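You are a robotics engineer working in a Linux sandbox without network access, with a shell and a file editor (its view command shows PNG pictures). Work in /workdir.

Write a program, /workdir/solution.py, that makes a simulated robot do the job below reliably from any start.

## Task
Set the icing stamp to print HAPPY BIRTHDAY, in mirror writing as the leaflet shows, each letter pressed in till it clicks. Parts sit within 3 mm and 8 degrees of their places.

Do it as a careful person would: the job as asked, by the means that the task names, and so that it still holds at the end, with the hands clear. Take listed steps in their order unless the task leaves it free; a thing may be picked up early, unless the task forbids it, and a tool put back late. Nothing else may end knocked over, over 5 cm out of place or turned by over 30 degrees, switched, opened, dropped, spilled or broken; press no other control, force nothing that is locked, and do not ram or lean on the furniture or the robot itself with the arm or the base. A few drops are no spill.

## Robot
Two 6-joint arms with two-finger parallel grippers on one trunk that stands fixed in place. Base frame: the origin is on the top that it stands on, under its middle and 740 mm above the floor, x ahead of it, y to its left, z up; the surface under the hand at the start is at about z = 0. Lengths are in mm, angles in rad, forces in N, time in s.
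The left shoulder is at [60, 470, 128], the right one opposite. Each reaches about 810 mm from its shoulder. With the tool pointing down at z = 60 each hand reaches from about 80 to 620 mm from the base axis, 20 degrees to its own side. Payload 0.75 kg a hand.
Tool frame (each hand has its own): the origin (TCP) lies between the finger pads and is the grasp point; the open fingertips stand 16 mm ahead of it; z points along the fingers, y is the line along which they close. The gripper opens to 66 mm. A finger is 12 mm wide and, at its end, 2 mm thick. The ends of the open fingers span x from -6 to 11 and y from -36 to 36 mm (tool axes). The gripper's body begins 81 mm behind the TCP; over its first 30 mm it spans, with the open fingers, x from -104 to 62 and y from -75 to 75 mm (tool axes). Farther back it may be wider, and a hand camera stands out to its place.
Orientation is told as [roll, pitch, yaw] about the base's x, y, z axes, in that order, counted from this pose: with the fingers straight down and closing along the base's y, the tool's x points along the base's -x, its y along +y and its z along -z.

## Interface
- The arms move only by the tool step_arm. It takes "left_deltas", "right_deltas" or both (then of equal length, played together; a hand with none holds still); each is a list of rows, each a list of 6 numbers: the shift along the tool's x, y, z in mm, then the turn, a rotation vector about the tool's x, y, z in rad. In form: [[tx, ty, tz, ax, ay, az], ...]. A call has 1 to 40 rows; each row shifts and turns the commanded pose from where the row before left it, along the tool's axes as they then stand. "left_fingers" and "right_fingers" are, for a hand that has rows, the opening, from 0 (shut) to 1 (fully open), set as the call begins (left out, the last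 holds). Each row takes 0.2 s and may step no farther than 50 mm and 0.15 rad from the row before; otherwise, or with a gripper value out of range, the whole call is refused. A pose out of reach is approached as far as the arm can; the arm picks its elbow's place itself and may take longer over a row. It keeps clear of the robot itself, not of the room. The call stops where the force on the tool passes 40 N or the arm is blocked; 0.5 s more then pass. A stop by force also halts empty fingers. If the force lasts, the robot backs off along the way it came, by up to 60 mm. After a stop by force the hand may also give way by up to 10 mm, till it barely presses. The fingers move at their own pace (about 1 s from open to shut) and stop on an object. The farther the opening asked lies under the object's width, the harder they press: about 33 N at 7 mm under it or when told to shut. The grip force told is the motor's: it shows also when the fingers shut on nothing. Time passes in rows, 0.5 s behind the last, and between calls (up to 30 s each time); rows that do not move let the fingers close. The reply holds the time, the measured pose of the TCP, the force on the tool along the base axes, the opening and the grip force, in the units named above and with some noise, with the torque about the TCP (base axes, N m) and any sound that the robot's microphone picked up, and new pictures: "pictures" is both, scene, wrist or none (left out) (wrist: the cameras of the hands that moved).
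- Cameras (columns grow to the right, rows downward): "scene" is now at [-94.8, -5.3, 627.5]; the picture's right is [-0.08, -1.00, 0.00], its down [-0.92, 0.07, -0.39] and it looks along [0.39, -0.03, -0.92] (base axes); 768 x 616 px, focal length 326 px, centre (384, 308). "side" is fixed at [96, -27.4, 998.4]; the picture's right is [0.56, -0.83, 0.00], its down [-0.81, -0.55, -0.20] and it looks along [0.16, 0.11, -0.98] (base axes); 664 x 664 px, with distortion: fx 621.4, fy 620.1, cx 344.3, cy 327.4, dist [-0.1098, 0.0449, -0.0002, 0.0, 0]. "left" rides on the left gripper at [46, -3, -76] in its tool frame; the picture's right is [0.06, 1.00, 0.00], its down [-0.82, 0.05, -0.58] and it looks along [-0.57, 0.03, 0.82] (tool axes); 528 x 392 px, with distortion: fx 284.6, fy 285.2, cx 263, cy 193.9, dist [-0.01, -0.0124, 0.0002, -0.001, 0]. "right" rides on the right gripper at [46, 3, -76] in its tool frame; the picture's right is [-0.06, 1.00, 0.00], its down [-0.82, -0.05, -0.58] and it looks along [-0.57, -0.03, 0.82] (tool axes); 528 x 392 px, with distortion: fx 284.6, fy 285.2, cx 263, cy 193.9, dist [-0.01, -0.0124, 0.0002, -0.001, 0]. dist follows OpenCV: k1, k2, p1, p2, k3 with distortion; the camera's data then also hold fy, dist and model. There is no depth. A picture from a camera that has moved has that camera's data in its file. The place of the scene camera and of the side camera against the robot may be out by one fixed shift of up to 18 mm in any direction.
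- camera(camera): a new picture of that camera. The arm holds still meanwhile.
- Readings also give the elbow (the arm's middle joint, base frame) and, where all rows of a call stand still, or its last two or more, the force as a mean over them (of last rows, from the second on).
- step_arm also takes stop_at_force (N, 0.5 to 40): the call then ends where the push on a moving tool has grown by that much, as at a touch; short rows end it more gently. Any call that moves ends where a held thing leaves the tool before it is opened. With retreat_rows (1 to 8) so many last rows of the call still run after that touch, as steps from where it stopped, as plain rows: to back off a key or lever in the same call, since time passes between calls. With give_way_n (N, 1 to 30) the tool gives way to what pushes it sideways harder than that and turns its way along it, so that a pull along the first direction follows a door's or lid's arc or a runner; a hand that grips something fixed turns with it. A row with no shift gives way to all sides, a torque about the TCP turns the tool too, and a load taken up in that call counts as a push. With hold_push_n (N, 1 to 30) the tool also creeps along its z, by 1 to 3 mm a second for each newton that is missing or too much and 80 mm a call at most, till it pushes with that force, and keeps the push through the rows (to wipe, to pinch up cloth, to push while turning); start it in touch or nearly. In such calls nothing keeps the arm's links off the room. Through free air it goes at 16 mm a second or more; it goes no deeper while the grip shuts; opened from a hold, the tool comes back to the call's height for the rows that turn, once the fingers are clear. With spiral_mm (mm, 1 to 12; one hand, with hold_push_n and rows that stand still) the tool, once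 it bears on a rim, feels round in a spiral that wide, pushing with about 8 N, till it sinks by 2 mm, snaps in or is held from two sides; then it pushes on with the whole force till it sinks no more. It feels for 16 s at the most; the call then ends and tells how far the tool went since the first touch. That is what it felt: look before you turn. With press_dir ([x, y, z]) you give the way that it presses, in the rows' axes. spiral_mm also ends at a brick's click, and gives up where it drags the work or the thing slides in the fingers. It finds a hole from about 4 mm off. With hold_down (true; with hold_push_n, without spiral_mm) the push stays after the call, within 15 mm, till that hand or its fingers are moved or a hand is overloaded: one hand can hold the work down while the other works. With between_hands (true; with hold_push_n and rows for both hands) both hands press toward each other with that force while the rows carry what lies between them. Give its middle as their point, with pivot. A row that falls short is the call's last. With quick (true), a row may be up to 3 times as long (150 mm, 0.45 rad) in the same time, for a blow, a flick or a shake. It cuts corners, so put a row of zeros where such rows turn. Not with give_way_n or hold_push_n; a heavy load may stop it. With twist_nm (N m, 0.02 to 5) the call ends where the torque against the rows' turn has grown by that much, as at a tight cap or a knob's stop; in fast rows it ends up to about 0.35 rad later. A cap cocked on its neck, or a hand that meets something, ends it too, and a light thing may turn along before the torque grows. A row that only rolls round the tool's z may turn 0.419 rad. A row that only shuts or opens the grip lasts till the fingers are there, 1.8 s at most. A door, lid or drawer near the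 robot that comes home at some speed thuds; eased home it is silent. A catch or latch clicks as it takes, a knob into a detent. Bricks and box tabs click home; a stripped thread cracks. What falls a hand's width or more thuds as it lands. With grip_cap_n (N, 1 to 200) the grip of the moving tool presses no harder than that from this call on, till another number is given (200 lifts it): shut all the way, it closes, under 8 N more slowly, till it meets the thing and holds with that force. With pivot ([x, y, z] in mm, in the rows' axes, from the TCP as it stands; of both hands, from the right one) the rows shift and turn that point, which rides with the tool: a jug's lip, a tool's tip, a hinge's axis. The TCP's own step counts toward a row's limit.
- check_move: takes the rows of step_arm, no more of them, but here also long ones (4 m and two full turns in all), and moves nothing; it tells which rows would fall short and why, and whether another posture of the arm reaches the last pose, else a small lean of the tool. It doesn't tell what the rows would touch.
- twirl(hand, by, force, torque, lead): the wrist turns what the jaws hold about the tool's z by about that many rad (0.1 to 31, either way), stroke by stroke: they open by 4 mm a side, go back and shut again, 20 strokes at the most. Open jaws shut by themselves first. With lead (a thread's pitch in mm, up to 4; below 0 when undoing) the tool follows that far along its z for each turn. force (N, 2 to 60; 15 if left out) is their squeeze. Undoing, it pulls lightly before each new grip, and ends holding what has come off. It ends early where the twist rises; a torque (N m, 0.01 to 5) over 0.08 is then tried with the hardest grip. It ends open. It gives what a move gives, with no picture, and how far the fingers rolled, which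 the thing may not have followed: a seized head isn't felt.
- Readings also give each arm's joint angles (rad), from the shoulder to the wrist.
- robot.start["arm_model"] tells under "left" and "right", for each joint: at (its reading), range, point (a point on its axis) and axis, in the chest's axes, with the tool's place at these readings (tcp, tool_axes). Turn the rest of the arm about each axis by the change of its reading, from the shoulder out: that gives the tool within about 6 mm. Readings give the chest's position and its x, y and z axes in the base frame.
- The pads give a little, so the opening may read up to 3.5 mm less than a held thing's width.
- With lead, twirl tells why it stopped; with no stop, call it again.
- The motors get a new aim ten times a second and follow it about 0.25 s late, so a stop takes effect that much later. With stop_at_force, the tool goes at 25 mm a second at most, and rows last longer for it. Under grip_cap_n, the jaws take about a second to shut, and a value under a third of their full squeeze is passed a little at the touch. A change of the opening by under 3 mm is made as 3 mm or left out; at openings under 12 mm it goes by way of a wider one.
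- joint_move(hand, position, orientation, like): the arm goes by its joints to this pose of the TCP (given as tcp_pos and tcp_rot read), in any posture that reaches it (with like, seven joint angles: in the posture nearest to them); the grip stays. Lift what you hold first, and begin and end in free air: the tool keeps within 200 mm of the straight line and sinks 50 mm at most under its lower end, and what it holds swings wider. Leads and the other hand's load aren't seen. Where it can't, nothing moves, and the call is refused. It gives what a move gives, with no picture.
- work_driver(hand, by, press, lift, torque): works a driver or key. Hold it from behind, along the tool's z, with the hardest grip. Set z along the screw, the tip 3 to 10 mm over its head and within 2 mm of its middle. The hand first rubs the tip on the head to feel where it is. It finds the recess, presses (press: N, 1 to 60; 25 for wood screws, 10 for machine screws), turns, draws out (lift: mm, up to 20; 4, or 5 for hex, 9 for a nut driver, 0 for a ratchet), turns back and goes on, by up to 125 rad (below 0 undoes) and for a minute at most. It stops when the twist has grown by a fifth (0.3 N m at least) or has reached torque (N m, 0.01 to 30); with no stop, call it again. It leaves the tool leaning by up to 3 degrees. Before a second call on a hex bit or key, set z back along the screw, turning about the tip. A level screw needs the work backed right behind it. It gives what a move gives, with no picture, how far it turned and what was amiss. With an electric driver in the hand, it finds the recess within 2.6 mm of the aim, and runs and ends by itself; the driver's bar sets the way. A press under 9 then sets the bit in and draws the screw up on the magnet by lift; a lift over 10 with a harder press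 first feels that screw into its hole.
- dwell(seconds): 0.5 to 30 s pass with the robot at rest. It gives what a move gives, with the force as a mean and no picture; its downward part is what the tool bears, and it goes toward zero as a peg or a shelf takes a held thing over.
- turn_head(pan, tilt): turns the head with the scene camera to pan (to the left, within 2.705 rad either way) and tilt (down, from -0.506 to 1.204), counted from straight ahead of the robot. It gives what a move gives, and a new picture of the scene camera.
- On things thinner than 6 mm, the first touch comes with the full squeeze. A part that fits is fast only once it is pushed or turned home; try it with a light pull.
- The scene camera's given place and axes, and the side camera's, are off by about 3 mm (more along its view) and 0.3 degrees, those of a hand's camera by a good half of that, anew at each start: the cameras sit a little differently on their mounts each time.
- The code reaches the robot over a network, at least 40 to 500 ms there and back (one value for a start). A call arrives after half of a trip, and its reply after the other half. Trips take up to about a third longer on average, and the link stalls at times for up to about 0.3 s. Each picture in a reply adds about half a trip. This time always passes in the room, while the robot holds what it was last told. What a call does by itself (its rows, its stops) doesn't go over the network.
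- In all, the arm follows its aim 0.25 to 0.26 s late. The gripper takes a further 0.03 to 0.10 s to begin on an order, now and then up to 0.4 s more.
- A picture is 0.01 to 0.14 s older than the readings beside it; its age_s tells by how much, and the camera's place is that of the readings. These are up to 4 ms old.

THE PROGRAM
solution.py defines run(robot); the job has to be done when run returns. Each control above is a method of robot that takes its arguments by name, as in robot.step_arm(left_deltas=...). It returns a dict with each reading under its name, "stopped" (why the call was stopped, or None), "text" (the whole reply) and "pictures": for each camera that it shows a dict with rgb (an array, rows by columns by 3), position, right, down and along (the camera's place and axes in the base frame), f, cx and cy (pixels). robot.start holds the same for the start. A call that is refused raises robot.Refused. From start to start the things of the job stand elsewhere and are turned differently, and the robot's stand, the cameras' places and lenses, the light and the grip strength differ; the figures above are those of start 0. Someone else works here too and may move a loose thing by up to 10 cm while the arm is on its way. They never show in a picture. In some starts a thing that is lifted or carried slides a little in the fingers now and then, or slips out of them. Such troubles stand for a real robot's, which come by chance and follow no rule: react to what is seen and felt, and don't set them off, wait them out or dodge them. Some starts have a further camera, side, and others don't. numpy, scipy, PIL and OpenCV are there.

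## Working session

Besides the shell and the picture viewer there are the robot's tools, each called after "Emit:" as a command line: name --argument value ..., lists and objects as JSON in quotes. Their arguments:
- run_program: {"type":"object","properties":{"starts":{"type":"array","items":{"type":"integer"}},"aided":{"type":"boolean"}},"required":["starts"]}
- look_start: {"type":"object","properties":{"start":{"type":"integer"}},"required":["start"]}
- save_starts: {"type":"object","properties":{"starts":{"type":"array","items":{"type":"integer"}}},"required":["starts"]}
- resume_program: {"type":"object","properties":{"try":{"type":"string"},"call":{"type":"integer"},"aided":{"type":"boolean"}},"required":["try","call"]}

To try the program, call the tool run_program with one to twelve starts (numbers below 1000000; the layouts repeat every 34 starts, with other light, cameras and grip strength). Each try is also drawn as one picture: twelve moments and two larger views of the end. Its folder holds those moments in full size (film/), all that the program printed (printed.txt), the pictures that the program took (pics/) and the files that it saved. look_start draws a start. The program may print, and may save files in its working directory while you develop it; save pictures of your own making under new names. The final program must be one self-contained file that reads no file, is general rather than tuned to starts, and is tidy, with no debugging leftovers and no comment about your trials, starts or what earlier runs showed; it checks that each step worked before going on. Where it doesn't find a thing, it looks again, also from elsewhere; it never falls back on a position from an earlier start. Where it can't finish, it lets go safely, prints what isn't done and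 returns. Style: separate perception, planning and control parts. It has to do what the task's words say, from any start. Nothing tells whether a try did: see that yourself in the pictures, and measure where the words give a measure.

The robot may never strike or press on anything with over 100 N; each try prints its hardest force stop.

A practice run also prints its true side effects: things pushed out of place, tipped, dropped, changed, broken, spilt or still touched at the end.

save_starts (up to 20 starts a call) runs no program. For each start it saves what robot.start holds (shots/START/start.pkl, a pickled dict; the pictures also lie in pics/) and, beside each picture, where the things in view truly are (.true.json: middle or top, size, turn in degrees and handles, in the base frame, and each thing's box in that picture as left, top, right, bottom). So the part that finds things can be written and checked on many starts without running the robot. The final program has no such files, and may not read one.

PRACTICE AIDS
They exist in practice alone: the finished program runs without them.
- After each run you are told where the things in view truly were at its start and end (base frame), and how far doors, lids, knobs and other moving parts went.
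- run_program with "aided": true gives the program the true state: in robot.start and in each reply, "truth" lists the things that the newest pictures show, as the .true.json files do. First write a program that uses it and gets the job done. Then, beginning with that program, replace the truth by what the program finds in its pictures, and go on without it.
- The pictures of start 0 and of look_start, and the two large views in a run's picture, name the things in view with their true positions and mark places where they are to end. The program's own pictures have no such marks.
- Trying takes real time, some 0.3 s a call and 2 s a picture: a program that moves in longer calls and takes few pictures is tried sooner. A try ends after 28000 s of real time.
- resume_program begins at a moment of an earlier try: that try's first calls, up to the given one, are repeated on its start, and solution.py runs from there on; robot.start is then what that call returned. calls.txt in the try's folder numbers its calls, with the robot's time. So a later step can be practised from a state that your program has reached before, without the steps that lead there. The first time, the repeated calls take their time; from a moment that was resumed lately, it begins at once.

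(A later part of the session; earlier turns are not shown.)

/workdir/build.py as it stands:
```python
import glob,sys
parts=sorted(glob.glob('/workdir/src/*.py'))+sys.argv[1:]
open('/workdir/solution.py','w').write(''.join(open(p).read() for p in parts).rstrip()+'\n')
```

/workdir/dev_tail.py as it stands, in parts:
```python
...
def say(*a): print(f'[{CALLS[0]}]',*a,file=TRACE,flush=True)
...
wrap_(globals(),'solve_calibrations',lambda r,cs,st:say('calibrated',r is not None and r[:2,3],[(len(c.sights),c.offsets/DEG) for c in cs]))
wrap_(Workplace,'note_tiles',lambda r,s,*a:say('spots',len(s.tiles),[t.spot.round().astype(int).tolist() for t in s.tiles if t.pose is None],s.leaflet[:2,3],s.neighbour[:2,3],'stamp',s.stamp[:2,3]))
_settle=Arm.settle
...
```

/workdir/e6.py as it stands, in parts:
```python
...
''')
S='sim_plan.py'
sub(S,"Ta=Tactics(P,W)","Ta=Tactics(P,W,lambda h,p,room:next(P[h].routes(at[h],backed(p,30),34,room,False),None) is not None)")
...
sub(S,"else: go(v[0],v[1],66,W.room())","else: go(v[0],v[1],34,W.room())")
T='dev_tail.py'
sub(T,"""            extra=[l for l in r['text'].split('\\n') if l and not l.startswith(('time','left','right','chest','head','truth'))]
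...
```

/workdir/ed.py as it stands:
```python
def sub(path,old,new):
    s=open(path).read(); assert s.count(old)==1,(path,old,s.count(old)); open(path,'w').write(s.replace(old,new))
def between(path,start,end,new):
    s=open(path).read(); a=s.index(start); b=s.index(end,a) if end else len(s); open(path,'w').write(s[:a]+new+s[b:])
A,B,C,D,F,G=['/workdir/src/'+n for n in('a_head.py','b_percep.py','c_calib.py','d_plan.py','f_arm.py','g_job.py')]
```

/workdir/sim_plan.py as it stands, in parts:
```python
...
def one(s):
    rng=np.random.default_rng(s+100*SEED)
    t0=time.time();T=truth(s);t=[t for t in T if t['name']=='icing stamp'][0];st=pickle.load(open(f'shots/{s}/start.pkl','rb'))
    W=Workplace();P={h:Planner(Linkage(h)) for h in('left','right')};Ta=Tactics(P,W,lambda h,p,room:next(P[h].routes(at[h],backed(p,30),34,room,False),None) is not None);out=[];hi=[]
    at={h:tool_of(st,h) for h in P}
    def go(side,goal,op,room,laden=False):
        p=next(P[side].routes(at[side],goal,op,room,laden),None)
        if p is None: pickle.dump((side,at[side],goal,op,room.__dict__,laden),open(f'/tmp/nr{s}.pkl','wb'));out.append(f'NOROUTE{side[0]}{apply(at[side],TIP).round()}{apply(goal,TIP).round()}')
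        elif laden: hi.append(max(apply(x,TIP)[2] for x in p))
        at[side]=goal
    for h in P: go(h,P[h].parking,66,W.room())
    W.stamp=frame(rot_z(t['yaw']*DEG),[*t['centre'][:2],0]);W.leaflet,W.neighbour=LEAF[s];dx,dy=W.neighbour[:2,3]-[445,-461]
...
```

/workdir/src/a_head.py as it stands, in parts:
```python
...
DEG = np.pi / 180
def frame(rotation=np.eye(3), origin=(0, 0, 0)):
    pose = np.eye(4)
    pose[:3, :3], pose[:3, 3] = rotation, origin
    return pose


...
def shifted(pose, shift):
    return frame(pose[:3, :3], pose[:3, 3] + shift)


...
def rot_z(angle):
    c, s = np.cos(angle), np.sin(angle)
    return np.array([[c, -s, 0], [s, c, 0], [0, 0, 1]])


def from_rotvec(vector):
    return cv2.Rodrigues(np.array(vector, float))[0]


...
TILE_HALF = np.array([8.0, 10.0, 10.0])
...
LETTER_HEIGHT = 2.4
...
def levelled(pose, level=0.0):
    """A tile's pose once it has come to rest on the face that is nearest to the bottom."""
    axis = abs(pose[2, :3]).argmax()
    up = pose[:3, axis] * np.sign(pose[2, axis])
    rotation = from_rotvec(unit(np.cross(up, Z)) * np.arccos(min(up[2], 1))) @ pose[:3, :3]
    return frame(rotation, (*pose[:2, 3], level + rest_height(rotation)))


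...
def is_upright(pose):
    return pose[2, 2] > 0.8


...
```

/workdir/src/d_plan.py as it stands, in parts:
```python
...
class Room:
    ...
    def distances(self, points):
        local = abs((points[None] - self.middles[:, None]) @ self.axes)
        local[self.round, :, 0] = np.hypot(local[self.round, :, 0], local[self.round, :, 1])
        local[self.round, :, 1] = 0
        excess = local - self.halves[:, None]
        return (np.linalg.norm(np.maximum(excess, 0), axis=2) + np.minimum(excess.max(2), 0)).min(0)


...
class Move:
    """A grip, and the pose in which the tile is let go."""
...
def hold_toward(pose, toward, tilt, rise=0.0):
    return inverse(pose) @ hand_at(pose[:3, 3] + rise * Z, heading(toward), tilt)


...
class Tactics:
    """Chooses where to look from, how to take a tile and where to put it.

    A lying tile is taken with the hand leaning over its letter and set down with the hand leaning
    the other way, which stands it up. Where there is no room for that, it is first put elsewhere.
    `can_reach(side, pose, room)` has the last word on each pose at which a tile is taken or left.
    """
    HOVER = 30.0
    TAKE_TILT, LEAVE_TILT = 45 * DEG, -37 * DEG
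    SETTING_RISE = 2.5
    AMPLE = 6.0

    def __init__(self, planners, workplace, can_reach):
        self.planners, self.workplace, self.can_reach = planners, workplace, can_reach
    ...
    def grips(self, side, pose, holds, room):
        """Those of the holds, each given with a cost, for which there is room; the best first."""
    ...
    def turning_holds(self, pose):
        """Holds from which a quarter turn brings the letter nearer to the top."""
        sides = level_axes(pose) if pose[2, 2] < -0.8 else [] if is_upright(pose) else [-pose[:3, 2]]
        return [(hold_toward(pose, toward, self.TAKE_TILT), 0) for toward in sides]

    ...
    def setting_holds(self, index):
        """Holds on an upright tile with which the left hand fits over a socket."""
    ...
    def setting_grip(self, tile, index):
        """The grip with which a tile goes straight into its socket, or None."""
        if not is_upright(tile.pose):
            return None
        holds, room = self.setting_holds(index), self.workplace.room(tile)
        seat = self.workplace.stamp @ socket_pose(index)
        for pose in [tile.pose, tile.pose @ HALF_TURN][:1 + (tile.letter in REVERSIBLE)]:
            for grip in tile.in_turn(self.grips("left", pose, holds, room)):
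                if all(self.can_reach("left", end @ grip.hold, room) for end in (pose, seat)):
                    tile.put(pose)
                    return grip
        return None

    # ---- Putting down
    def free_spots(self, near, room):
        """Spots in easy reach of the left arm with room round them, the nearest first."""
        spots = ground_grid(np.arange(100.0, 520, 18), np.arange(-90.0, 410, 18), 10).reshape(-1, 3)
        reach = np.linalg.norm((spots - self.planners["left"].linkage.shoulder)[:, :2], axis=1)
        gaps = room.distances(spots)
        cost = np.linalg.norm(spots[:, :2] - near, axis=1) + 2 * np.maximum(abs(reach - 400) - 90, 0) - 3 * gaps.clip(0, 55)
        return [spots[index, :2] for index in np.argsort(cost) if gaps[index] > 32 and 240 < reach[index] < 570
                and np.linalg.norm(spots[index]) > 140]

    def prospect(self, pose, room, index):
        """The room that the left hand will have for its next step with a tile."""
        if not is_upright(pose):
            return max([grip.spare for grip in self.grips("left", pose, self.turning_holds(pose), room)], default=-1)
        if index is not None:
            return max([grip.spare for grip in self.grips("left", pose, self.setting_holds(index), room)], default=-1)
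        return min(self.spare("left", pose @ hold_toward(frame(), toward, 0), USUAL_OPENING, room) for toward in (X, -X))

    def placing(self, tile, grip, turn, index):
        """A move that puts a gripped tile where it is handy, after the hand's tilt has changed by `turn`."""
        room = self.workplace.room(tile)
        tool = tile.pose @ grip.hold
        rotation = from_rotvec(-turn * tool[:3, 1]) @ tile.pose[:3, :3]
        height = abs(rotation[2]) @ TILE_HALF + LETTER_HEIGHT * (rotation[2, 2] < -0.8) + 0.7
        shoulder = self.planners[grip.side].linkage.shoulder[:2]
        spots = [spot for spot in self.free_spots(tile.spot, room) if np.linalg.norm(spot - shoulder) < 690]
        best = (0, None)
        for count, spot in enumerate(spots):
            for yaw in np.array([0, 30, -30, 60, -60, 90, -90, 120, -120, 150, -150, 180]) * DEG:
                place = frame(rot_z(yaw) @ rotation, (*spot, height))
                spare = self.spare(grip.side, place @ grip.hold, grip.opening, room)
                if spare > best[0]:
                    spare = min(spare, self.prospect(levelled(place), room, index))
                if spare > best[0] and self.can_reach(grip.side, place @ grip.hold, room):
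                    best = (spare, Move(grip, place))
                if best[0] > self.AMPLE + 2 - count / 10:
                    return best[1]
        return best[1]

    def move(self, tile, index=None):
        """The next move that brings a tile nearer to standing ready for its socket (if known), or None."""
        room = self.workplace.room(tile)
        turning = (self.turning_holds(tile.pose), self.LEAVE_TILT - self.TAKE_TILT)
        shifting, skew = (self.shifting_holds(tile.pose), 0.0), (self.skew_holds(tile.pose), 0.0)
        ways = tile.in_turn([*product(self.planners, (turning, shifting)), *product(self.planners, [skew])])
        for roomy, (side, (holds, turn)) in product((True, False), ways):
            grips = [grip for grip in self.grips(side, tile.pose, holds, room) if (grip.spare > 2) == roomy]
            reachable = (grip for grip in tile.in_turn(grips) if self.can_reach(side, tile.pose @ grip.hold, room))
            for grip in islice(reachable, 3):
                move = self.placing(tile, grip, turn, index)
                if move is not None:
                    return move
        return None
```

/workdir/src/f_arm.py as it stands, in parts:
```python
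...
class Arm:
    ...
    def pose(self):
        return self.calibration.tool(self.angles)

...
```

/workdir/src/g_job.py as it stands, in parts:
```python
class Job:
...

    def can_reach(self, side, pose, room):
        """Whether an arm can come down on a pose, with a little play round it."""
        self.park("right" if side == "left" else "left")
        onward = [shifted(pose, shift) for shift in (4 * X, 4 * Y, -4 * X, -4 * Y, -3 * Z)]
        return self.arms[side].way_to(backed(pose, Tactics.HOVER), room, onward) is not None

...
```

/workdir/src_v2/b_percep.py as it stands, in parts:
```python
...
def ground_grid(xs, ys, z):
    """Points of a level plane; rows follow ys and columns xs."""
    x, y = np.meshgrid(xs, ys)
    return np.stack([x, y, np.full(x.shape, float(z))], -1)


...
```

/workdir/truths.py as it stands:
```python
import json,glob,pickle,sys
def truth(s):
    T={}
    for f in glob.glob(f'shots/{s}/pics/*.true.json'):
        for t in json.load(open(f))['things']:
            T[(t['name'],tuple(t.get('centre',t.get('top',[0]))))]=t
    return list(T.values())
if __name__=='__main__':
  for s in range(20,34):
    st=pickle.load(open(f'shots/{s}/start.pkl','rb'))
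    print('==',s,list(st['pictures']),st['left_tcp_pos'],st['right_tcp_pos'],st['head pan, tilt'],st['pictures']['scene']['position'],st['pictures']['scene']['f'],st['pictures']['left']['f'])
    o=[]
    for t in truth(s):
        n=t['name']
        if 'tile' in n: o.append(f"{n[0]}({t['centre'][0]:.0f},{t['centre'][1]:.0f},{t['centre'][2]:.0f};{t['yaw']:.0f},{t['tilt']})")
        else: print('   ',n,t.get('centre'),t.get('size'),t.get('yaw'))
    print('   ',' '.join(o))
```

```bash
cd /workdir; grep -n "spots\|PRINT\|move \|SET\|cannot" runs/017_start8/trace.txt | cut -c1-200 | head -70; grep -B6 -A3 "fell short" runs/017_start2/trace.txt | cut -c1-260; grep -c "check_move" runs/017_start*/trace.txt
```

```text
2:[66] spots 16 [[212, -158], [307, -57], [129, -21], [239, -9], [178, -4], [367, -3], [292, 24], [232, 44], [160, 79], [377, 144], [161, 157], [64, 178], [75, 230], [236, 349], [361, 458], [240, 477]
5:[74] move [160.  156.2] None ('left', 8.5, 's', array([154., 144.]))
11:[89] move [154. 144.] None ('left', 8.3, 'U', array([136., 162.]))
21:[110] move [158.8  79. ] None ('left', 7.9, 's', array([136.,  72.]))
27:[126]    reply check_move None ["left hand would fall short: row 21, 22 (row 21: the arm would meet the robot's body; short by 4.0 mm and 0.0 rad; no clear posture reaches the last pose from here; 
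28:[126]    cannot reach left [136.  72.   8.]
29:[128] move [136.  72.] None ('left', 24.0, 's', array([136.,  72.]))
35:[142]    reply check_move None ["left hand would fall short: row 19, 21 (row 19: the arm would meet the robot's body; short by 11.0 mm and 0.0 rad; no clear posture reaches the last pose from here;
36:[142]    cannot reach left [136.  72.   8.]
37:[144] move [136.  72.] None ('left', 24.0, 's', array([136.,  72.]))
43:[159]    reply check_move None ["left hand would fall short: row 21, 22 (row 21: the arm would meet the robot's body; short by 3.0 mm and 0.0 rad; no clear posture reaches the last pose from here; 
44:[159]    cannot reach left [136.  72.   8.]
45:[161] move [136.  72.] None ('left', 24.0, 's', array([136.,  72.]))
51:[175]    reply check_move None ["left hand would fall short: row 21, 22 (row 21: the arm would meet the robot's body; short by 4.0 mm and 0.0 rad; no clear posture reaches the last pose from here; 
52:[175]    cannot reach left [136.  72.   8.]
53:[177] move [136.  72.] None ('left', 24.0, 's', array([136.,  72.]))
59:[191]    reply check_move None ["left hand would fall short: row 21, 22 (row 21: the arm would meet the robot's body; short by 3.0 mm and 0.0 rad; no clear posture reaches the last pose from here; 
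60:[191]    cannot reach left [136.  72.   8.]
61:[193] move [136.  72.] None ('left', 24.0, 's', array([136.,  72.]))
67:[209] move [136.  72.] None ('left', 27.4, 's', array([136.,  72.]))
75:[228] move [376.1 144.6] None ('left', 9.1, 's', array([352., 144.]))
81:[245] move [352. 144.] None ('left', 12.9, 'U', array([352., 144.]))
91:[264] move [230.3  44.5] None ('left', 9.2, 's', array([352.,  72.]))
97:[282] move [352.  72.] None ('left', 9.0, 'U', array([352.,  72.]))
107:[303] move [290.6  24.5] None ('left', 17.8, 's', array([298.,  36.]))
113:[321] move [298.  36.] None ('left', 7.6, 'U', array([370., 216.]))
126:[346] move [ 72.7 229.3] None ('left', 10.1, 's', array([154., 216.]))
132:[366] move [154. 216.] None ('left', 8.6, 'U', array([100., 108.]))
142:[388] move [ 62.3 177.1] None ('left', 28.4, 's', array([100., 198.]))
148:[403]    reply check_move None ["left hand would fall short: row 18 (row 18: the arm would meet the robot's body; short by 12.0 mm and 0.0 rad; no clear posture reaches the last pose from here; it
149:[403]    cannot reach left [100.  198.   11.7]
150:[404] move [100. 198.] None ('left', 20.6, 'U', array([100., 198.]))
160:[428] move [237.9  -9.3] None ('left', 10.1, 's', array([244., -18.]))
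166:[449] move [244. -18.] None ('left', 10.8, 'U', array([262.,   0.]))
179:[474] move [366.4  -1.3] None ('left', 10.2, 's', array([334.,  18.]))
185:[495] move [334.  18.] None ('left', 7.5, 'U', array([334.,  18.]))
194:[520] move [321.1   5.8] None ('left', 19.0, 's', array([316.,   0.]))
200:[538] move [316.   0.] None ('left', 7.9, 'U', array([316.,  36.]))
208:[554] SET 0 H [315.3  35.6]
233:[580] SET 1 A [351.6 147.8]
260:[615]    reply check_move None ["left hand would fall short: row 26, 27, 28, 29, 30 (row 26: the arm would meet the robot's body; short by 13.0 mm and 0.0 rad; no clear posture reaches the last po
261:[615]    cannot reach left [136.  -36.   11.7]
262:[617]    reply check_move None ["left hand would fall short: row 26, 27, 28, 29, 30 (row 26: the arm would meet the robot's body; short by 6.0 mm and 0.0 rad; no clear posture reaches the last pos
263:[617]    cannot reach left [136.  -54.   11.7]
264:[619] move [127.8 -20.7] None ('left', 5.7, 'U', array([208.,  36.]))
279:[646] move [240.  478.4] None ('left', 18.3, 's', array([352., 378.]))
285:[662] move [352. 378.] None ('left', 18.4, 'U', array([352., 378.]))
295:[682] move [360.  459.9] None ('left', 2.8, 'U', array([406., 396.]))
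303:[701] SET 2 P [404.  395.3]
330:[731] move [ 212.9 -157.5] None ('left', 30.9, 's', array([208., -72.]))
336:[754] move [208. -72.] None ('left', 10.2, 'U', array([208., -72.]))
344:[772] SET 3 P [208.1 -72.8]
369:[802] SET 4 Y [368.3 221.5]
394:[829] SET 5 B [257.   -0.4]
419:[855] SET 6 I [204.6  32.7]
444:[885] SET 7 R [ 96.2 199.6]
469:[910] SET 8 T [353.5 381.4]
494:[938] move [136.  72.] None ('left', 16.8, 's', array([136.,  72.]))
500:[958] move [136.  72.] None ('right', 12.6, 's', array([136.,  72.]))
506:[978] move [136.  72.] None ('right', 12.6, 's', array([136.,  72.]))
512:[995] move [136.  72.] None ('right', 11.8, 's', array([136.,  72.]))
518:[1012] move [136.  72.] None ('right', 11.8, 's', array([136.,  72.]))
524:[1032] move [136.  72.] None ('left', 9.5, 's', array([136.,  72.]))
530:[1045] SET 9 H None
531:[1048] spots 7 [[136, 72]] [419.8 158.1] [ 440.  -466.5] stamp [245.9 181.9]
532:[1048] SET 9 H None
533:[1049] spots 7 [[136, 72]] [419.8 158.1] [ 440.  -466.5] stamp [245.9 181.9]
534:[1050] spots 7 [[136, 72]] [419.8 158.1] [ 440.  -466.5] stamp [245.9 181.9]
535:[1051] spots 7 [[136, 72]] [419.8 158.1] [ 440.  -466.5] stamp [245.9 181.9]
536:[1052] spots 7 [[136, 72]] [419.8 158.1] [ 440.  -466.5] stamp [245.9 181.9]
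[307] move [208.  72.] None ('left', 12.0, 'U', array([208.,  72.]))
[311]    take tile (46, 47) [-1.4  0.  -1.9  0.3 -5.  -0.6]
[313]      settle (1.5,) 2 [ 0.1 -0.3 -0.   0.8 -0.6  0.2]
[314]      settle (1.5,) 1 [-0.4  0.1 -0.   0.1 -0.9  1.2]
[320]      settle (2.0,) 2 [ 0.1 -0.2  0.3  0.9  0.9 -1.6]
[321]    reply step_arm None ["left hand out of reach, approached as far as the arm can: row 2 (row 2: the arm would meet the robot's body; short by 5.0 mm and 0.0 rad)"]
[321] PRINT Setback: the left arm fell short.
[324] spots 15 [[391, -122], [254, -112], [181, -67], [355, -57], [283, -38], [226, -3], [449, 55], [130, 99], [533, 402]] [491.7 147.8] [ 488.7 -464.4] stamp [322.8 181.7]
[330]      settle (2.0,) 2 [ 0.   0.  -0.2  0.9  0.2 -0.5]
[331]      settle (2.0,) 1 [ 0.2  0.  -0.3 -1.4  1.5 -0.1]
runs/017_start1/trace.txt:1
runs/017_start2/trace.txt:1
runs/017_start22/trace.txt:9
runs/017_start5/trace.txt:0
runs/017_start7/trace.txt:0
runs/017_start8/trace.txt:8
```

```bash
cd /workdir && cat > e7.py <<'EOF'
from ed import *
between(D,"    # ---- Putting down","    def move(self, tile",'''    # ---- Putting down
    def free_spots(self, tile, room):
        """Spots in easy reach of the left arm with room round them; near the tile, unless it has been moved often."""
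        spots = ground_grid(np.arange(100.0, 520, 18), np.arange(-90.0, 410, 18), 10).reshape(-1, 3)
        reach = np.linalg.norm((spots - self.planners["left"].linkage.shoulder)[:, :2], axis=1)
        gaps, ways = room.distances(spots), np.linalg.norm(spots[:, :2] - tile.spot, axis=1)
        from_mast = np.linalg.norm(spots, axis=1)
        cost = (abs(ways - 30 * np.clip(tile.moves - 1, 0, 5)) + 2 * np.maximum(abs(reach - 400) - 90, 0)
                + np.maximum(220 - from_mast, 0) - 3 * gaps.clip(0, 55))
        free = (gaps > 32) & (reach > 240) & (reach < 570) & (from_mast > 140)
        return [spots[index, :2] for index in np.argsort(cost) if free[index]]

    def prospect(self, pose, room, index):
        """The grip with which the left hand will take a tile next, or None; an unread tile may face either way."""
        if not is_upright(pose):
            choices = [self.turning_holds(pose)]
        elif index is not None:
            choices = [self.setting_holds(index)]
        else:
            choices = [[(hold_toward(frame(), toward, 0), 0)] for toward in (X, -X)]
        best = [max(self.grips("left", pose, holds, room), key=lambda grip: grip.spare, default=None) for holds in choices]
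        return min(best, key=lambda grip: grip.spare) if all(best) else None

    def placing(self, tile, grip, turn, index):
        """A move that puts a gripped tile where it is handy, after the hand's tilt has changed by `turn`."""
        room = self.workplace.room(tile)
        tool = tile.pose @ grip.hold
        rotation = from_rotvec(-turn * tool[:3, 1]) @ tile.pose[:3, :3]
        height = abs(rotation[2]) @ TILE_HALF + LETTER_HEIGHT * (rotation[2, 2] < -0.8) + 0.7
        shoulder = self.planners[grip.side].linkage.shoulder[:2]
        spots = [spot for spot in self.free_spots(tile, room) if np.linalg.norm(spot - shoulder) < 690]
        most, best = 0, None
        for (count, spot), yaw in product(enumerate(spots), (0, 30, -30, 60, -60, 90, -90, 120, -120, 150, -150, 180)):
            if most > self.AMPLE + 2 - count / 10 and best:
                break
            place = frame(rot_z(yaw * DEG) @ rotation, (*spot, height))
            spare = self.spare(grip.side, place @ grip.hold, grip.opening, room)
            onward = self.prospect(levelled(place), room, index) if spare > most else None
            if (onward and onward.spare > most and self.can_reach(grip.side, place @ grip.hold, room, 7)
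                    and self.can_reach("left", levelled(place) @ onward.hold, room, 7)):
                most, best = min(spare, onward.spare), Move(grip, place)
        return best

''')
sub(D,"`can_reach(side, pose, room)` has","`can_reach(side, pose, room, play)` has")
sub(D,'''self.can_reach("left", end @ grip.hold, room)''','''self.can_reach("left", end @ grip.hold, room, 4)''')
sub(D,'''self.can_reach(side, tile.pose @ grip.hold, room))''','''self.can_reach(side, tile.pose @ grip.hold, room, 4))''')
sub(G,'''    def can_reach(self, side, pose, room):
        """Whether an arm can come down on a pose, with a little play round it."""''','''    def can_reach(self, side, pose, room, play):
        """Whether an arm can come down on a pose, with some play round it."""''')
sub(G,"[shifted(pose, shift) for shift in (4 * X, 4 * Y, -4 * X, -4 * Y, -3 * Z)]","[shifted(pose, play * way) for way in (X, Y, -X, -Y, -Z)]")
T='dev_tail.py'
sub(T,"lambda r,s,*a:say('spots'","lambda r,s,*a,**k:say('spots'")
sub('sim_plan.py',"lambda h,p,room:","lambda h,p,room,play:")
EOF
python e7.py && python sim_plan.py 0 34 1 2>&1 | cut -c1-200 | awk '{printf "%s | ", $0} END {print ""}'; python build.py dev_tail.py
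```

```text
0 9s 10 6 ls 11 | 1 9s 10 6 ls 10 | 2 8s 10 6 ls 11 lU(3) | 3 8s 10 6 ls 12 | 4 8s 10 6 ls 9 lU(3) ls(2) | 5 9s 10 6 ls 11 | 6 7s 10 6 ls 8 lU(3) rsx(1) | 7 8s 10 6 ls 12 | 8 11s 10 6 ls 11 | 9 6s 10 6 ls 7 lU(3) rs rs | 10 8s 10 6 ls 8 | 11 8s 10 6 ls 10 | 12 8s 10 6 ls 11 lU(2) rs Y12. | 13 7s 10 6 ls 6 rs rs | 14 7s 10 6 ls 8 | 15 7s 10 6 ls 6 A12. P12. P24. Y24. lU(2) rs H12. D12. A24. Y24. | 16 9s 10 6 ls 9 | 17 8s 10 6 ls 9 ls(2) | 18 7s 10 6 ls 10 | 19 8s 10 6 ls 12 lU(3) | 20 8s 10 6 ls 10 | 21 9s 10 6 ls 10 rU | 22 9s 10 6 ls 13 | 23 9s 10 6 ls 12 | 24 9s 10 6 ls 10 lU(3) | 25 7s 10 6 ls 8 lU(3) | 26 7s 10 6 ls 9 | 27 6s 10 6 ls 8 rU | 28 10s 10 6 ls 11 | 29 9s 10 6 ls 12 | 30 9s 10 6 ls 9 | 31 7s 10 6 ls 9 lU(2) | 32 9s 10 6 ls 12 | 33 8s 10 6 ls 8 lU(2) | 
```

Emit:
run_program --starts '[42,45,46,48,50,52,54,55,57,58]' --aided true

```text
start 42: the program ran to its end; ended at 1669 s after 1054 calls; force stops 0; side effects: none; picture: runs/018_start42/film.png
truly, at the start (base frame, mm): icing stamp middle [250.0, 181.0, 17.0], turned -96.0 degrees; h-letter tile middle [370.0, 2.0, 8.0], turned -109.0 degrees; a-letter tile middle [380.0, 148.0, 8.0], turned 140.0 degrees; p-letter tile middle [216.0, -154.0, 8.0], turned -96.0 degrees; p-letter tile middle [364.0, 462.0, 8.0], turned 130.0 degrees; y-letter tile middle [294.0, 29.0, 8.0], turned -86.0 degrees; b-letter tile middle [241.0, -6.0, 8.0], turned -120.0 degrees; i-letter tile middle [132.0, -17.0, 8.0], turned -158.0 degrees; r-letter tile middle [67.0, 180.0, 8.0], turned -111.0 degrees; t-letter tile middle [244.0, 482.0, 8.0], turned -130.0 degrees; h-letter tile middle [163.0, 82.0, 8.0], turned 158.0 degrees; d-letter tile middle [76.0, 233.0, 8.0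], turned 141.0 degrees; a-letter tile middle [163.0, 159.0, 8.0], turned -52.0 degrees; y-letter tile middle [235.0, 48.0, 8.0], turned -155.0 degrees; l-letter tile middle [304.0, -54.0, 11.0], turned -97.0 degrees; v-letter tile middle [177.0, 0.0, 11.0], turned 93.0 degrees
truly, at the end (base frame, mm): icing stamp middle [296.0, 187.0, 17.0], turned -95.0 degrees; h-letter tile middle [273.0, 200.0, 37.0], turned 86.0 degrees; a-letter tile middle [277.0, 246.0, 37.0], turned -94.0 degrees; p-letter tile middle [322.0, 208.0, 37.0], turned -93.0 degrees; p-letter tile middle [320.0, 185.0, 37.0], turned -94.0 degrees; y-letter tile middle [323.0, 231.0, 37.0], turned -94.0 degrees; b-letter tile middle [265.0, 109.0, 37.0], turned -93.0 degrees; i-letter tile middle [267.0, 132.0, 37.0], turned 86.0 degrees; r-letter tile middle [269.0, 155.0, 37.0], turned -94.0 degrees; t-letter tile middle [271.0, 178.0, 37.0], turned -94.0 degrees; h-letter tile middle [316.0, 139.0, 37.0], turned 86.0 degrees; d-letter tile middle [275.0, 223.0, 37.0], turned -94.0 degrees; a-letter tile middle [318.0, 162.0, 37.0], turned -94.0 degrees; y-letter tile middle [278.0, 269.0, 37.0], turned -94.0 degrees; roller handle middle [285.0, -460.0, 103.0], turned -90.0 degrees; e-letter tile middle [238.0, 354.0, 11.0], turned 85.0 degrees
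Setback: the stamp is not where it was.
Done: every letter of HAPPY BIRTHDAY has clicked into its socket.
seated 13 prints 2

start 45: the program ran to its end; ended at 1581 s after 1015 calls; force stops 0; side effects: none; picture: runs/018_start45/film.png
truly, at the start (base frame, mm): icing stamp middle [312.0, 183.0, 17.0], turned -89.0 degrees; h-letter tile middle [408.0, 334.0, 8.0], turned -52.0 degrees; a-letter tile middle [162.0, 20.0, 8.0], turned 89.0 degrees; p-letter tile middle [160.0, -38.0, 8.0], turned -49.0 degrees; p-letter tile middle [177.0, 198.0, 8.0], turned 10.0 degrees; y-letter tile middle [102.0, -5.0, 8.0], turned 77.0 degrees; b-letter tile middle [300.0, -1.0, 8.0], turned -136.0 degrees; i-letter tile middle [454.0, 155.0, 8.0], turned 4.0 degrees; r-letter tile middle [131.0, 247.0, 8.0], turned 51.0 degrees; t-letter tile middle [454.0, 306.0, 8.0], turned 139.0 degrees; h-letter tile middle [391.0, 41.0, 8.0], turned 153.0 degrees; d-letter tile middle [418.0, 468.0, 8.0], turned 98.0 degrees; a-letter tile middle [219.0, 135.0, 8.0], turned -112.0 degrees; y-letter tile middle [398.0, 226.0, 8.0], turned -128.0 degrees; roller handle middle [335.0, -460.0, 103.0], turned -90.0 degrees; leaflet middle [589.0, -460.0, 133.0], turned -90.0 degrees
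truly, at the end (base frame, mm): icing stamp middle [311.0, 186.0, 17.0], turned -90.0 degrees; h-letter tile middle [287.0, 197.0, 37.0], turned -89.0 degrees; a-letter tile middle [286.0, 243.0, 37.0], turned -90.0 degrees; p-letter tile middle [334.0, 209.0, 37.0], turned -89.0 degrees; p-letter tile middle [335.0, 186.0, 37.0], turned -90.0 degrees; y-letter tile middle [286.0, 266.0, 37.0], turned -90.0 degrees; b-letter tile middle [287.0, 105.0, 37.0], turned -89.0 degrees; i-letter tile middle [287.0, 128.0, 37.0], turned 89.0 degrees; r-letter tile middle [287.0, 151.0, 37.0], turned -90.0 degrees; t-letter tile middle [287.0, 174.0, 37.0], turned -90.0 degrees; h-letter tile middle [335.0, 140.0, 37.0], turned 90.0 degrees; d-letter tile middle [286.0, 220.0, 37.0], turned -89.0 degrees; a-letter tile middle [335.0, 163.0, 37.0], turned -89.0 degrees; y-letter tile middle [334.0, 232.0, 37.0], turned -90.0 degrees; roller handle middle [335.0, -460.0, 103.0], turned -90.0 degrees; e-letter tile middle [288.0, 354.0, 11.0], turned 85.0 degrees
Setback: the fingers shut to 19 mm.
Setback: the fingers shut to 19 mm.
Done: every letter of HAPPY BIRTHDAY has clicked into its socket.
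seated 13 prints 3

start 46: the program ran to its end; ended at 1498 s after 989 calls; force stops 0; side effects: none; picture: runs/018_start46/film.png
truly, at the start (base frame, mm): icing stamp middle [164.0, 158.0, 17.0], turned -106.0 degrees; h-letter tile middle [256.0, 454.0, 8.0], turned 168.0 degrees; a-letter tile middle [333.0, 205.0, 8.0], turned -59.0 degrees; p-letter tile middle [446.0, -59.0, 8.0], turned -152.0 degrees; p-letter tile middle [280.0, 51.0, 8.0], turned -15.0 degrees; y-letter tile middle [383.0, -145.0, 8.0], turned -150.0 degrees; b-letter tile middle [437.0, 203.0, 8.0], turned -23.0 degrees; i-letter tile middle [135.0, -1.0, 8.0], turned -159.0 degrees; r-letter tile middle [360.0, 144.0, 8.0], turned 175.0 degrees; t-letter tile middle [415.0, 269.0, 8.0], turned -22.0 degrees; h-letter tile middle [468.0, 145.0, 8.0], turned 149.0 degrees; d-letter tile middle [381.0, 325.0, 8.0], turned -113.0 degrees; a-letter tile middle [374.0, 71.0, 8.0], turned -22.0 degrees; y-letter tile middle [214.0, -56.0, 8.0], turned 0.0 degrees; l-letter tile middle [404.0, -54.0, 11.0], turned -97.0 degrees; v-letter tile middle [277.0, 0.0, 11.0], turned 93.0 degrees
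truly, at the end (base frame, mm): icing stamp middle [162.0, 168.0, 17.0], turned -106.0 degrees; h-letter tile middle [142.0, 186.0, 37.0], turned 74.0 degrees; a-letter tile middle [178.0, 139.0, 37.0], turned -106.0 degrees; p-letter tile middle [192.0, 183.0, 37.0], turned -106.0 degrees; p-letter tile middle [185.0, 161.0, 37.0], turned -106.0 degrees; y-letter tile middle [162.0, 252.0, 37.0], turned -106.0 degrees; b-letter tile middle [116.0, 98.0, 37.0], turned -106.0 degrees; i-letter tile middle [123.0, 120.0, 37.0], turned 74.0 degrees; r-letter tile middle [129.0, 142.0, 37.0], turned -106.0 degrees; t-letter tile middle [136.0, 164.0, 37.0], turned -106.0 degrees; h-letter tile middle [172.0, 117.0, 37.0], turned 74.0 degrees; d-letter tile middle [149.0, 208.0, 37.0], turned -106.0 degrees; a-letter tile middle [155.0, 230.0, 37.0], turned -106.0 degrees; y-letter tile middle [198.0, 205.0, 37.0], turned -105.0 degrees; roller handle middle [385.0, -460.0, 103.0], turned -90.0 degrees; e-letter tile middle [338.0, 354.0, 11.0], turned 85.0 degrees
Setback: the fingers shut to 22 mm.
Done: every letter of HAPPY BIRTHDAY has clicked into its socket.
seated 13 prints 2

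start 48: the program ran to its end; ended at 1776 s after 1020 calls; force stops 0; side effects: none; picture: runs/018_start48/film.png
truly, at the start (base frame, mm): icing stamp middle [238.0, 131.0, 17.0], turned 25.0 degrees; h-letter tile middle [229.0, 449.0, 8.0], turned 54.0 degrees; a-letter tile middle [425.0, 223.0, 8.0], turned 42.0 degrees; p-letter tile middle [414.0, 33.0, 8.0], turned -69.0 degrees; p-letter tile middle [117.0, 322.0, 8.0], turned -98.0 degrees; y-letter tile middle [185.0, -44.0, 8.0], turned -4.0 degrees; b-letter tile middle [388.0, -116.0, 8.0], turned 60.0 degrees; i-letter tile middle [321.0, 13.0, 8.0], turned 85.0 degrees; r-letter tile middle [378.0, 317.0, 8.0], turned 44.0 degrees; t-letter tile middle [295.0, 496.0, 8.0], turned -12.0 degrees; h-letter tile middle [92.0, 79.0, 8.0], turned -89.0 degrees; d-letter tile middle [384.0, 177.0, 8.0], turned -162.0 degrees; a-letter tile middle [377.0, 372.0, 8.0], turned -54.0 degrees; y-letter tile middle [413.0, 275.0, 8.0], turned 114.0 degrees; roller handle middle [335.0, -460.0, 103.0], turned -90.0 degrees; leaflet middle [589.0, -460.0, 133.0], turned -90.0 degrees
truly, at the end (base frame, mm): icing stamp middle [238.0, 136.0, 17.0], turned 25.0 degrees; h-letter tile middle [238.0, 110.0, 37.0], turned 24.0 degrees; a-letter tile middle [249.0, 168.0, 37.0], turned 24.0 degrees; p-letter tile middle [228.0, 158.0, 37.0], turned 25.0 degrees; p-letter tile middle [207.0, 148.0, 37.0], turned 25.0 degrees; y-letter tile middle [186.0, 138.0, 37.0], turned 25.0 degrees; b-letter tile middle [321.0, 149.0, 37.0], turned 24.0 degrees; i-letter tile middle [301.0, 139.0, 37.0], turned -155.0 degrees; r-letter tile middle [280.0, 129.0, 37.0], turned 26.0 degrees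; t-letter tile middle [259.0, 119.0, 37.0], turned 25.0 degrees; h-letter tile middle [270.0, 178.0, 37.0], turned -154.0 degrees; d-letter tile middle [217.0, 100.0, 37.0], turned 25.0 degrees; a-letter tile middle [197.0, 90.0, 37.0], turned 25.0 degrees; y-letter tile middle [176.0, 80.0, 37.0], turned 24.0 degrees; roller handle middle [335.0, -460.0, 103.0], turned -90.0 degrees; e-letter tile middle [288.0, 354.0, 11.0], turned 85.0 degrees
Done: every letter of HAPPY BIRTHDAY has clicked into its socket.
seated 13 prints 1

start 50: the program ran to its end; ended at 1687 s after 1040 calls; force stops 0; side effects: none; picture: runs/018_start50/film.png
truly, at the start (base frame, mm): icing stamp middle [314.0, 160.0, 17.0], turned -97.0 degrees; h-letter tile middle [228.0, 366.0, 8.0], turned 64.0 degrees; a-letter tile middle [43.0, 215.0, 8.0], turned -116.0 degrees; p-letter tile middle [205.0, 172.0, 8.0], turned -4.0 degrees; p-letter tile middle [225.0, 93.0, 8.0], turned -85.0 degrees; y-letter tile middle [188.0, 34.0, 8.0], turned -170.0 degrees; b-letter tile middle [396.0, -32.0, 8.0], turned 150.0 degrees; i-letter tile middle [426.0, -105.0, 8.0], turned -63.0 degrees; r-letter tile middle [218.0, 282.0, 8.0], turned -63.0 degrees; t-letter tile middle [158.0, 268.0, 8.0], turned 53.0 degrees; h-letter tile middle [242.0, -181.0, 8.0], turned -110.0 degrees; d-letter tile middle [438.0, 166.0, 8.0], turned 80.0 degrees; a-letter tile middle [141.0, 142.0, 8.0], turned 165.0 degrees; y-letter tile middle [415.0, 62.0, 8.0], turned 48.0 degrees; roller handle middle [335.0, -460.0, 103.0], turned -90.0 degrees; leaflet middle [589.0, -460.0, 133.0], turned -90.0 degrees
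truly, at the end (base frame, mm): icing stamp middle [316.0, 162.0, 17.0], turned -97.0 degrees; h-letter tile middle [334.0, 113.0, 37.0], turned -97.0 degrees; a-letter tile middle [299.0, 222.0, 37.0], turned -96.0 degrees; p-letter tile middle [339.0, 159.0, 37.0], turned -97.0 degrees; p-letter tile middle [342.0, 182.0, 37.0], turned -98.0 degrees; y-letter tile middle [301.0, 245.0, 37.0], turned -97.0 degrees; b-letter tile middle [282.0, 85.0, 37.0], turned -96.0 degrees; i-letter tile middle [285.0, 108.0, 37.0], turned 83.0 degrees; r-letter tile middle [288.0, 131.0, 37.0], turned -97.0 degrees; t-letter tile middle [290.0, 153.0, 37.0], turned -96.0 degrees; h-letter tile middle [293.0, 176.0, 37.0], turned 84.0 degrees; d-letter tile middle [296.0, 199.0, 37.0], turned -96.0 degrees; a-letter tile middle [337.0, 136.0, 37.0], turned -97.0 degrees; y-letter tile middle [345.0, 205.0, 37.0], turned -97.0 degrees; roller handle middle [335.0, -460.0, 103.0], turned -90.0 degrees; e-letter tile middle [288.0, 354.0, 11.0], turned 85.0 degrees
Setback: a tile is not where it was.
Setback: no tile is to be made out at [207. 103.].
Done: every letter of HAPPY BIRTHDAY has clicked into its socket.
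seated 13 prints 3

start 52: the program ran to its end; ended at 1666 s after 921 calls; force stops 0; side effects: none; picture: runs/018_start52/film.png
truly, at the start (base frame, mm): icing stamp middle [358.0, 152.0, 17.0], turned -90.0 degrees; h-letter tile middle [230.0, 361.0, 8.0], turned -116.0 degrees; a-letter tile middle [339.0, -48.0, 8.0], turned 177.0 degrees; p-letter tile middle [270.0, 112.0, 8.0], turned 34.0 degrees; p-letter tile middle [161.0, 115.0, 8.0], turned 59.0 degrees; y-letter tile middle [499.0, 48.0, 8.0], turned -50.0 degrees; b-letter tile middle [278.0, 222.0, 8.0], turned -43.0 degrees; i-letter tile middle [509.0, 135.0, 8.0], turned 28.0 degrees; r-letter tile middle [226.0, 467.0, 8.0], turned 109.0 degrees; t-letter tile middle [390.0, 297.0, 8.0], turned 98.0 degrees; h-letter tile middle [206.0, 258.0, 8.0], turned 152.0 degrees; d-letter tile middle [333.0, 309.0, 8.0], turned -84.0 degrees; a-letter tile middle [382.0, 16.0, 8.0], turned -78.0 degrees; y-letter tile middle [463.0, -74.0, 8.0], turned -180.0 degrees; v-letter tile middle [277.0, 0.0, 11.0], turned 93.0 degrees; l-letter tile middle [404.0, -54.0, 11.0], turned -97.0 degrees
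truly, at the end (base frame, mm): icing stamp middle [356.0, 156.0, 17.0], turned -90.0 degrees; h-letter tile middle [332.0, 168.0, 37.0], turned 90.0 degrees; a-letter tile middle [333.0, 214.0, 37.0], turned -90.0 degrees; p-letter tile middle [380.0, 156.0, 37.0], turned -90.0 degrees; p-letter tile middle [380.0, 179.0, 37.0], turned -90.0 degrees; y-letter tile middle [380.0, 202.0, 37.0], turned -90.0 degrees; b-letter tile middle [331.0, 76.0, 37.0], turned -91.0 degrees; i-letter tile middle [332.0, 99.0, 37.0], turned 89.0 degrees; r-letter tile middle [332.0, 122.0, 37.0], turned -90.0 degrees; t-letter tile middle [332.0, 145.0, 37.0], turned -90.0 degrees; h-letter tile middle [380.0, 110.0, 37.0], turned 89.0 degrees; d-letter tile middle [332.0, 191.0, 37.0], turned -90.0 degrees; a-letter tile middle [380.0, 133.0, 37.0], turned -90.0 degrees; y-letter tile middle [333.0, 237.0, 37.0], turned -90.0 degrees; roller handle middle [385.0, -460.0, 103.0], turned -90.0 degrees; e-letter tile middle [338.0, 354.0, 11.0], turned 85.0 degrees
Done: every letter of HAPPY BIRTHDAY has clicked into its socket.
seated 13 prints 1

start 54: the program ran to its end; ended at 1604 s after 1055 calls; force stops 0; side effects: none; picture: runs/018_start54/film.png
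truly, at the start (base frame, mm): icing stamp middle [317.0, 143.0, 17.0], turned -94.0 degrees; h-letter tile middle [194.0, 182.0, 8.0], turned 41.0 degrees; a-letter tile middle [432.0, 124.0, 8.0], turned 24.0 degrees; p-letter tile middle [407.0, 181.0, 8.0], turned 53.0 degrees; p-letter tile middle [126.0, 317.0, 8.0], turned -36.0 degrees; y-letter tile middle [217.0, -52.0, 8.0], turned -130.0 degrees; b-letter tile middle [106.0, 126.0, 8.0], turned -72.0 degrees; i-letter tile middle [285.0, 3.0, 8.0], turned 120.0 degrees; r-letter tile middle [359.0, 389.0, 8.0], turned 70.0 degrees; t-letter tile middle [147.0, 207.0, 8.0], turned 108.0 degrees; h-letter tile middle [462.0, -97.0, 8.0], turned 130.0 degrees; d-letter tile middle [209.0, 291.0, 8.0], turned -50.0 degrees; a-letter tile middle [255.0, 287.0, 8.0], turned -9.0 degrees; y-letter tile middle [239.0, -125.0, 8.0], turned -25.0 degrees; roller handle middle [335.0, -460.0, 103.0], turned -90.0 degrees; leaflet middle [589.0, -460.0, 133.0], turned -90.0 degrees
truly, at the end (base frame, mm): icing stamp middle [314.0, 148.0, 17.0], turned -94.0 degrees; h-letter tile middle [335.0, 101.0, 37.0], turned -94.0 degrees; a-letter tile middle [336.0, 124.0, 37.0], turned -94.0 degrees; p-letter tile middle [338.0, 147.0, 37.0], turned -94.0 degrees; p-letter tile middle [340.0, 170.0, 37.0], turned -94.0 degrees; y-letter tile middle [341.0, 193.0, 37.0], turned -94.0 degrees; b-letter tile middle [284.0, 70.0, 37.0], turned -93.0 degrees; i-letter tile middle [286.0, 93.0, 37.0], turned -95.0 degrees; r-letter tile middle [288.0, 116.0, 37.0], turned -94.0 degrees; t-letter tile middle [289.0, 139.0, 37.0], turned -93.0 degrees; h-letter tile middle [291.0, 162.0, 37.0], turned -93.0 degrees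; d-letter tile middle [293.0, 185.0, 37.0], turned -93.0 degrees; a-letter tile middle [294.0, 208.0, 37.0], turned -94.0 degrees; y-letter tile middle [296.0, 230.0, 37.0], turned -95.0 degrees; roller handle middle [335.0, -460.0, 103.0], turned -90.0 degrees; e-letter tile middle [288.0, 354.0, 11.0], turned 85.0 degrees
Setback: the fingers shut to 0 mm.
Setback: no tile is to be made out at [352. 391.].
Done: every letter of HAPPY BIRTHDAY has clicked into its socket.
seated 13 prints 3

start 55: the program ran to its end; ended at 1823 s after 1047 calls; force stops 0; side effects: none; picture: runs/018_start55/film.png
truly, at the start (base frame, mm): icing stamp middle [354.0, 154.0, 17.0], turned -11.0 degrees; h-letter tile middle [347.0, 489.0, 8.0], turned -9.0 degrees; a-letter tile middle [410.0, 15.0, 8.0], turned 58.0 degrees; p-letter tile middle [489.0, 284.0, 8.0], turned 72.0 degrees; p-letter tile middle [366.0, 408.0, 8.0], turned 178.0 degrees; y-letter tile middle [411.0, 257.0, 8.0], turned 125.0 degrees; b-letter tile middle [228.0, -14.0, 8.0], turned -83.0 degrees; i-letter tile middle [283.0, -41.0, 8.0], turned -106.0 degrees; r-letter tile middle [412.0, 305.0, 8.0], turned -52.0 degrees; t-letter tile middle [315.0, 269.0, 8.0], turned -19.0 degrees; h-letter tile middle [390.0, -95.0, 8.0], turned -53.0 degrees; d-letter tile middle [488.0, 227.0, 8.0], turned -89.0 degrees; a-letter tile middle [164.0, 343.0, 8.0], turned 119.0 degrees; y-letter tile middle [284.0, -121.0, 8.0], turned -156.0 degrees; roller handle middle [385.0, -460.0, 103.0], turned -90.0 degrees; zigzag ring middle [356.0, -588.0, 5.0], turned 90.0 degrees
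truly, at the end (base frame, mm): icing stamp middle [347.0, 162.0, 17.0], turned -10.0 degrees; h-letter tile middle [331.0, 141.0, 37.0], turned -10.0 degrees; a-letter tile middle [374.0, 182.0, 37.0], turned -10.0 degrees; p-letter tile middle [351.0, 186.0, 37.0], turned -10.0 degrees; p-letter tile middle [328.0, 190.0, 37.0], turned -11.0 degrees; y-letter tile middle [306.0, 194.0, 37.0], turned -11.0 degrees; b-letter tile middle [421.0, 124.0, 37.0], turned -10.0 degrees; i-letter tile middle [399.0, 128.0, 37.0], turned 169.0 degrees; r-letter tile middle [376.0, 133.0, 37.0], turned -10.0 degrees; t-letter tile middle [354.0, 137.0, 37.0], turned -9.0 degrees; h-letter tile middle [396.0, 178.0, 37.0], turned 170.0 degrees; d-letter tile middle [308.0, 145.0, 37.0], turned -11.0 degrees; a-letter tile middle [286.0, 149.0, 37.0], turned -10.0 degrees; y-letter tile middle [263.0, 153.0, 37.0], turned -11.0 degrees; roller handle middle [385.0, -460.0, 103.0], turned -90.0 degrees; e-letter tile middle [338.0, 354.0, 11.0], turned 85.0 degrees
Done: every letter of HAPPY BIRTHDAY has clicked into its socket.
seated 13 prints 1

start 57: the program ran to its end; ended at 1464 s after 1018 calls; force stops 0; side effects: none; picture: runs/018_start57/film.png
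truly, at the start (base frame, mm): icing stamp middle [301.0, 202.0, 17.0], turned -180.0 degrees; h-letter tile middle [349.0, 101.0, 8.0], turned -74.0 degrees; a-letter tile middle [273.0, 21.0, 8.0], turned -174.0 degrees; p-letter tile middle [319.0, -6.0, 8.0], turned 92.0 degrees; p-letter tile middle [392.0, 295.0, 8.0], turned -14.0 degrees; y-letter tile middle [285.0, 102.0, 8.0], turned -58.0 degrees; b-letter tile middle [370.0, 35.0, 8.0], turned -149.0 degrees; i-letter tile middle [453.0, 118.0, 8.0], turned -72.0 degrees; r-letter tile middle [107.0, 226.0, 8.0], turned 61.0 degrees; t-letter tile middle [352.0, 437.0, 8.0], turned 123.0 degrees; h-letter tile middle [450.0, -25.0, 8.0], turned 91.0 degrees; d-letter tile middle [253.0, 491.0, 8.0], turned 145.0 degrees; a-letter tile middle [393.0, 447.0, 8.0], turned 94.0 degrees; y-letter tile middle [217.0, 70.0, 8.0], turned 68.0 degrees; v-letter tile middle [227.0, 0.0, 11.0], turned 93.0 degrees; l-letter tile middle [354.0, -54.0, 11.0], turned -97.0 degrees
truly, at the end (base frame, mm): icing stamp middle [295.0, 204.0, 17.0], turned 179.0 degrees; h-letter tile middle [249.0, 181.0, 37.0], turned -1.0 degrees; a-letter tile middle [272.0, 180.0, 37.0], turned 180.0 degrees; p-letter tile middle [318.0, 180.0, 37.0], turned 179.0 degrees; p-letter tile middle [295.0, 180.0, 37.0], turned 179.0 degrees; y-letter tile middle [376.0, 227.0, 37.0], turned 178.0 degrees; b-letter tile middle [215.0, 229.0, 37.0], turned 179.0 degrees; i-letter tile middle [238.0, 229.0, 37.0], turned 0.0 degrees; r-letter tile middle [261.0, 229.0, 37.0], turned 180.0 degrees; t-letter tile middle [284.0, 228.0, 37.0], turned 179.0 degrees; h-letter tile middle [307.0, 228.0, 37.0], turned -1.0 degrees; d-letter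 tile middle [330.0, 228.0, 37.0], turned 179.0 degrees; a-letter tile middle [353.0, 228.0, 37.0], turned -180.0 degrees; y-letter tile middle [341.0, 180.0, 37.0], turned 180.0 degrees; roller handle middle [335.0, -460.0, 103.0], turned -90.0 degrees; e-letter tile middle [288.0, 354.0, 11.0], turned 85.0 degrees
Done: every letter of HAPPY BIRTHDAY has clicked into its socket.
seated 13 prints 1

start 58: the program ran to its end; ended at 1504 s after 1086 calls; force stops 0; side effects: none; picture: runs/018_start58/film.png
truly, at the start (base frame, mm): icing stamp middle [299.0, 191.0, 17.0], turned -168.0 degrees; h-letter tile middle [452.0, 186.0, 8.0], turned -29.0 degrees; a-letter tile middle [219.0, 344.0, 8.0], turned 99.0 degrees; p-letter tile middle [130.0, -114.0, 8.0], turned 45.0 degrees; p-letter tile middle [296.0, 52.0, 8.0], turned 82.0 degrees; y-letter tile middle [227.0, 40.0, 8.0], turned -83.0 degrees; b-letter tile middle [450.0, 88.0, 8.0], turned -82.0 degrees; i-letter tile middle [266.0, 292.0, 8.0], turned -147.0 degrees; r-letter tile middle [83.0, 335.0, 8.0], turned -92.0 degrees; t-letter tile middle [48.0, 272.0, 8.0], turned 138.0 degrees; h-letter tile middle [166.0, 42.0, 8.0], turned -49.0 degrees; d-letter tile middle [380.0, 293.0, 8.0], turned 22.0 degrees; a-letter tile middle [374.0, 88.0, 8.0], turned -68.0 degrees; y-letter tile middle [340.0, 10.0, 8.0], turned -109.0 degrees; v-letter tile middle [227.0, 0.0, 11.0], turned 93.0 degrees; l-letter tile middle [354.0, -54.0, 11.0], turned -97.0 degrees
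truly, at the end (base frame, mm): icing stamp middle [290.0, 196.0, 17.0], turned -169.0 degrees; h-letter tile middle [249.0, 164.0, 37.0], turned -170.0 degrees; a-letter tile middle [342.0, 230.0, 37.0], turned -170.0 degrees; p-letter tile middle [317.0, 176.0, 37.0], turned -169.0 degrees; p-letter tile middle [294.0, 172.0, 37.0], turned -169.0 degrees; y-letter tile middle [339.0, 181.0, 37.0], turned -169.0 degrees; b-letter tile middle [206.0, 204.0, 37.0], turned -169.0 degrees; i-letter tile middle [229.0, 209.0, 37.0], turned 11.0 degrees; r-letter tile middle [251.0, 213.0, 37.0], turned -169.0 degrees; t-letter tile middle [274.0, 217.0, 37.0], turned -170.0 degrees; h-letter tile middle [297.0, 221.0, 37.0], turned 11.0 degrees; d-letter tile middle [319.0, 226.0, 37.0], turned -170.0 degrees; a-letter tile middle [271.0, 168.0, 37.0], turned -169.0 degrees; y-letter tile middle [364.0, 234.0, 37.0], turned -169.0 degrees; roller handle middle [335.0, -460.0, 103.0], turned -90.0 degrees; e-letter tile middle [288.0, 354.0, 11.0], turned 85.0 degrees
Setback: the fingers shut to 22 mm.
Setback: the fingers shut to 19 mm.
Done: every letter of HAPPY BIRTHDAY has clicked into its socket.
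seated 13 prints 3
```

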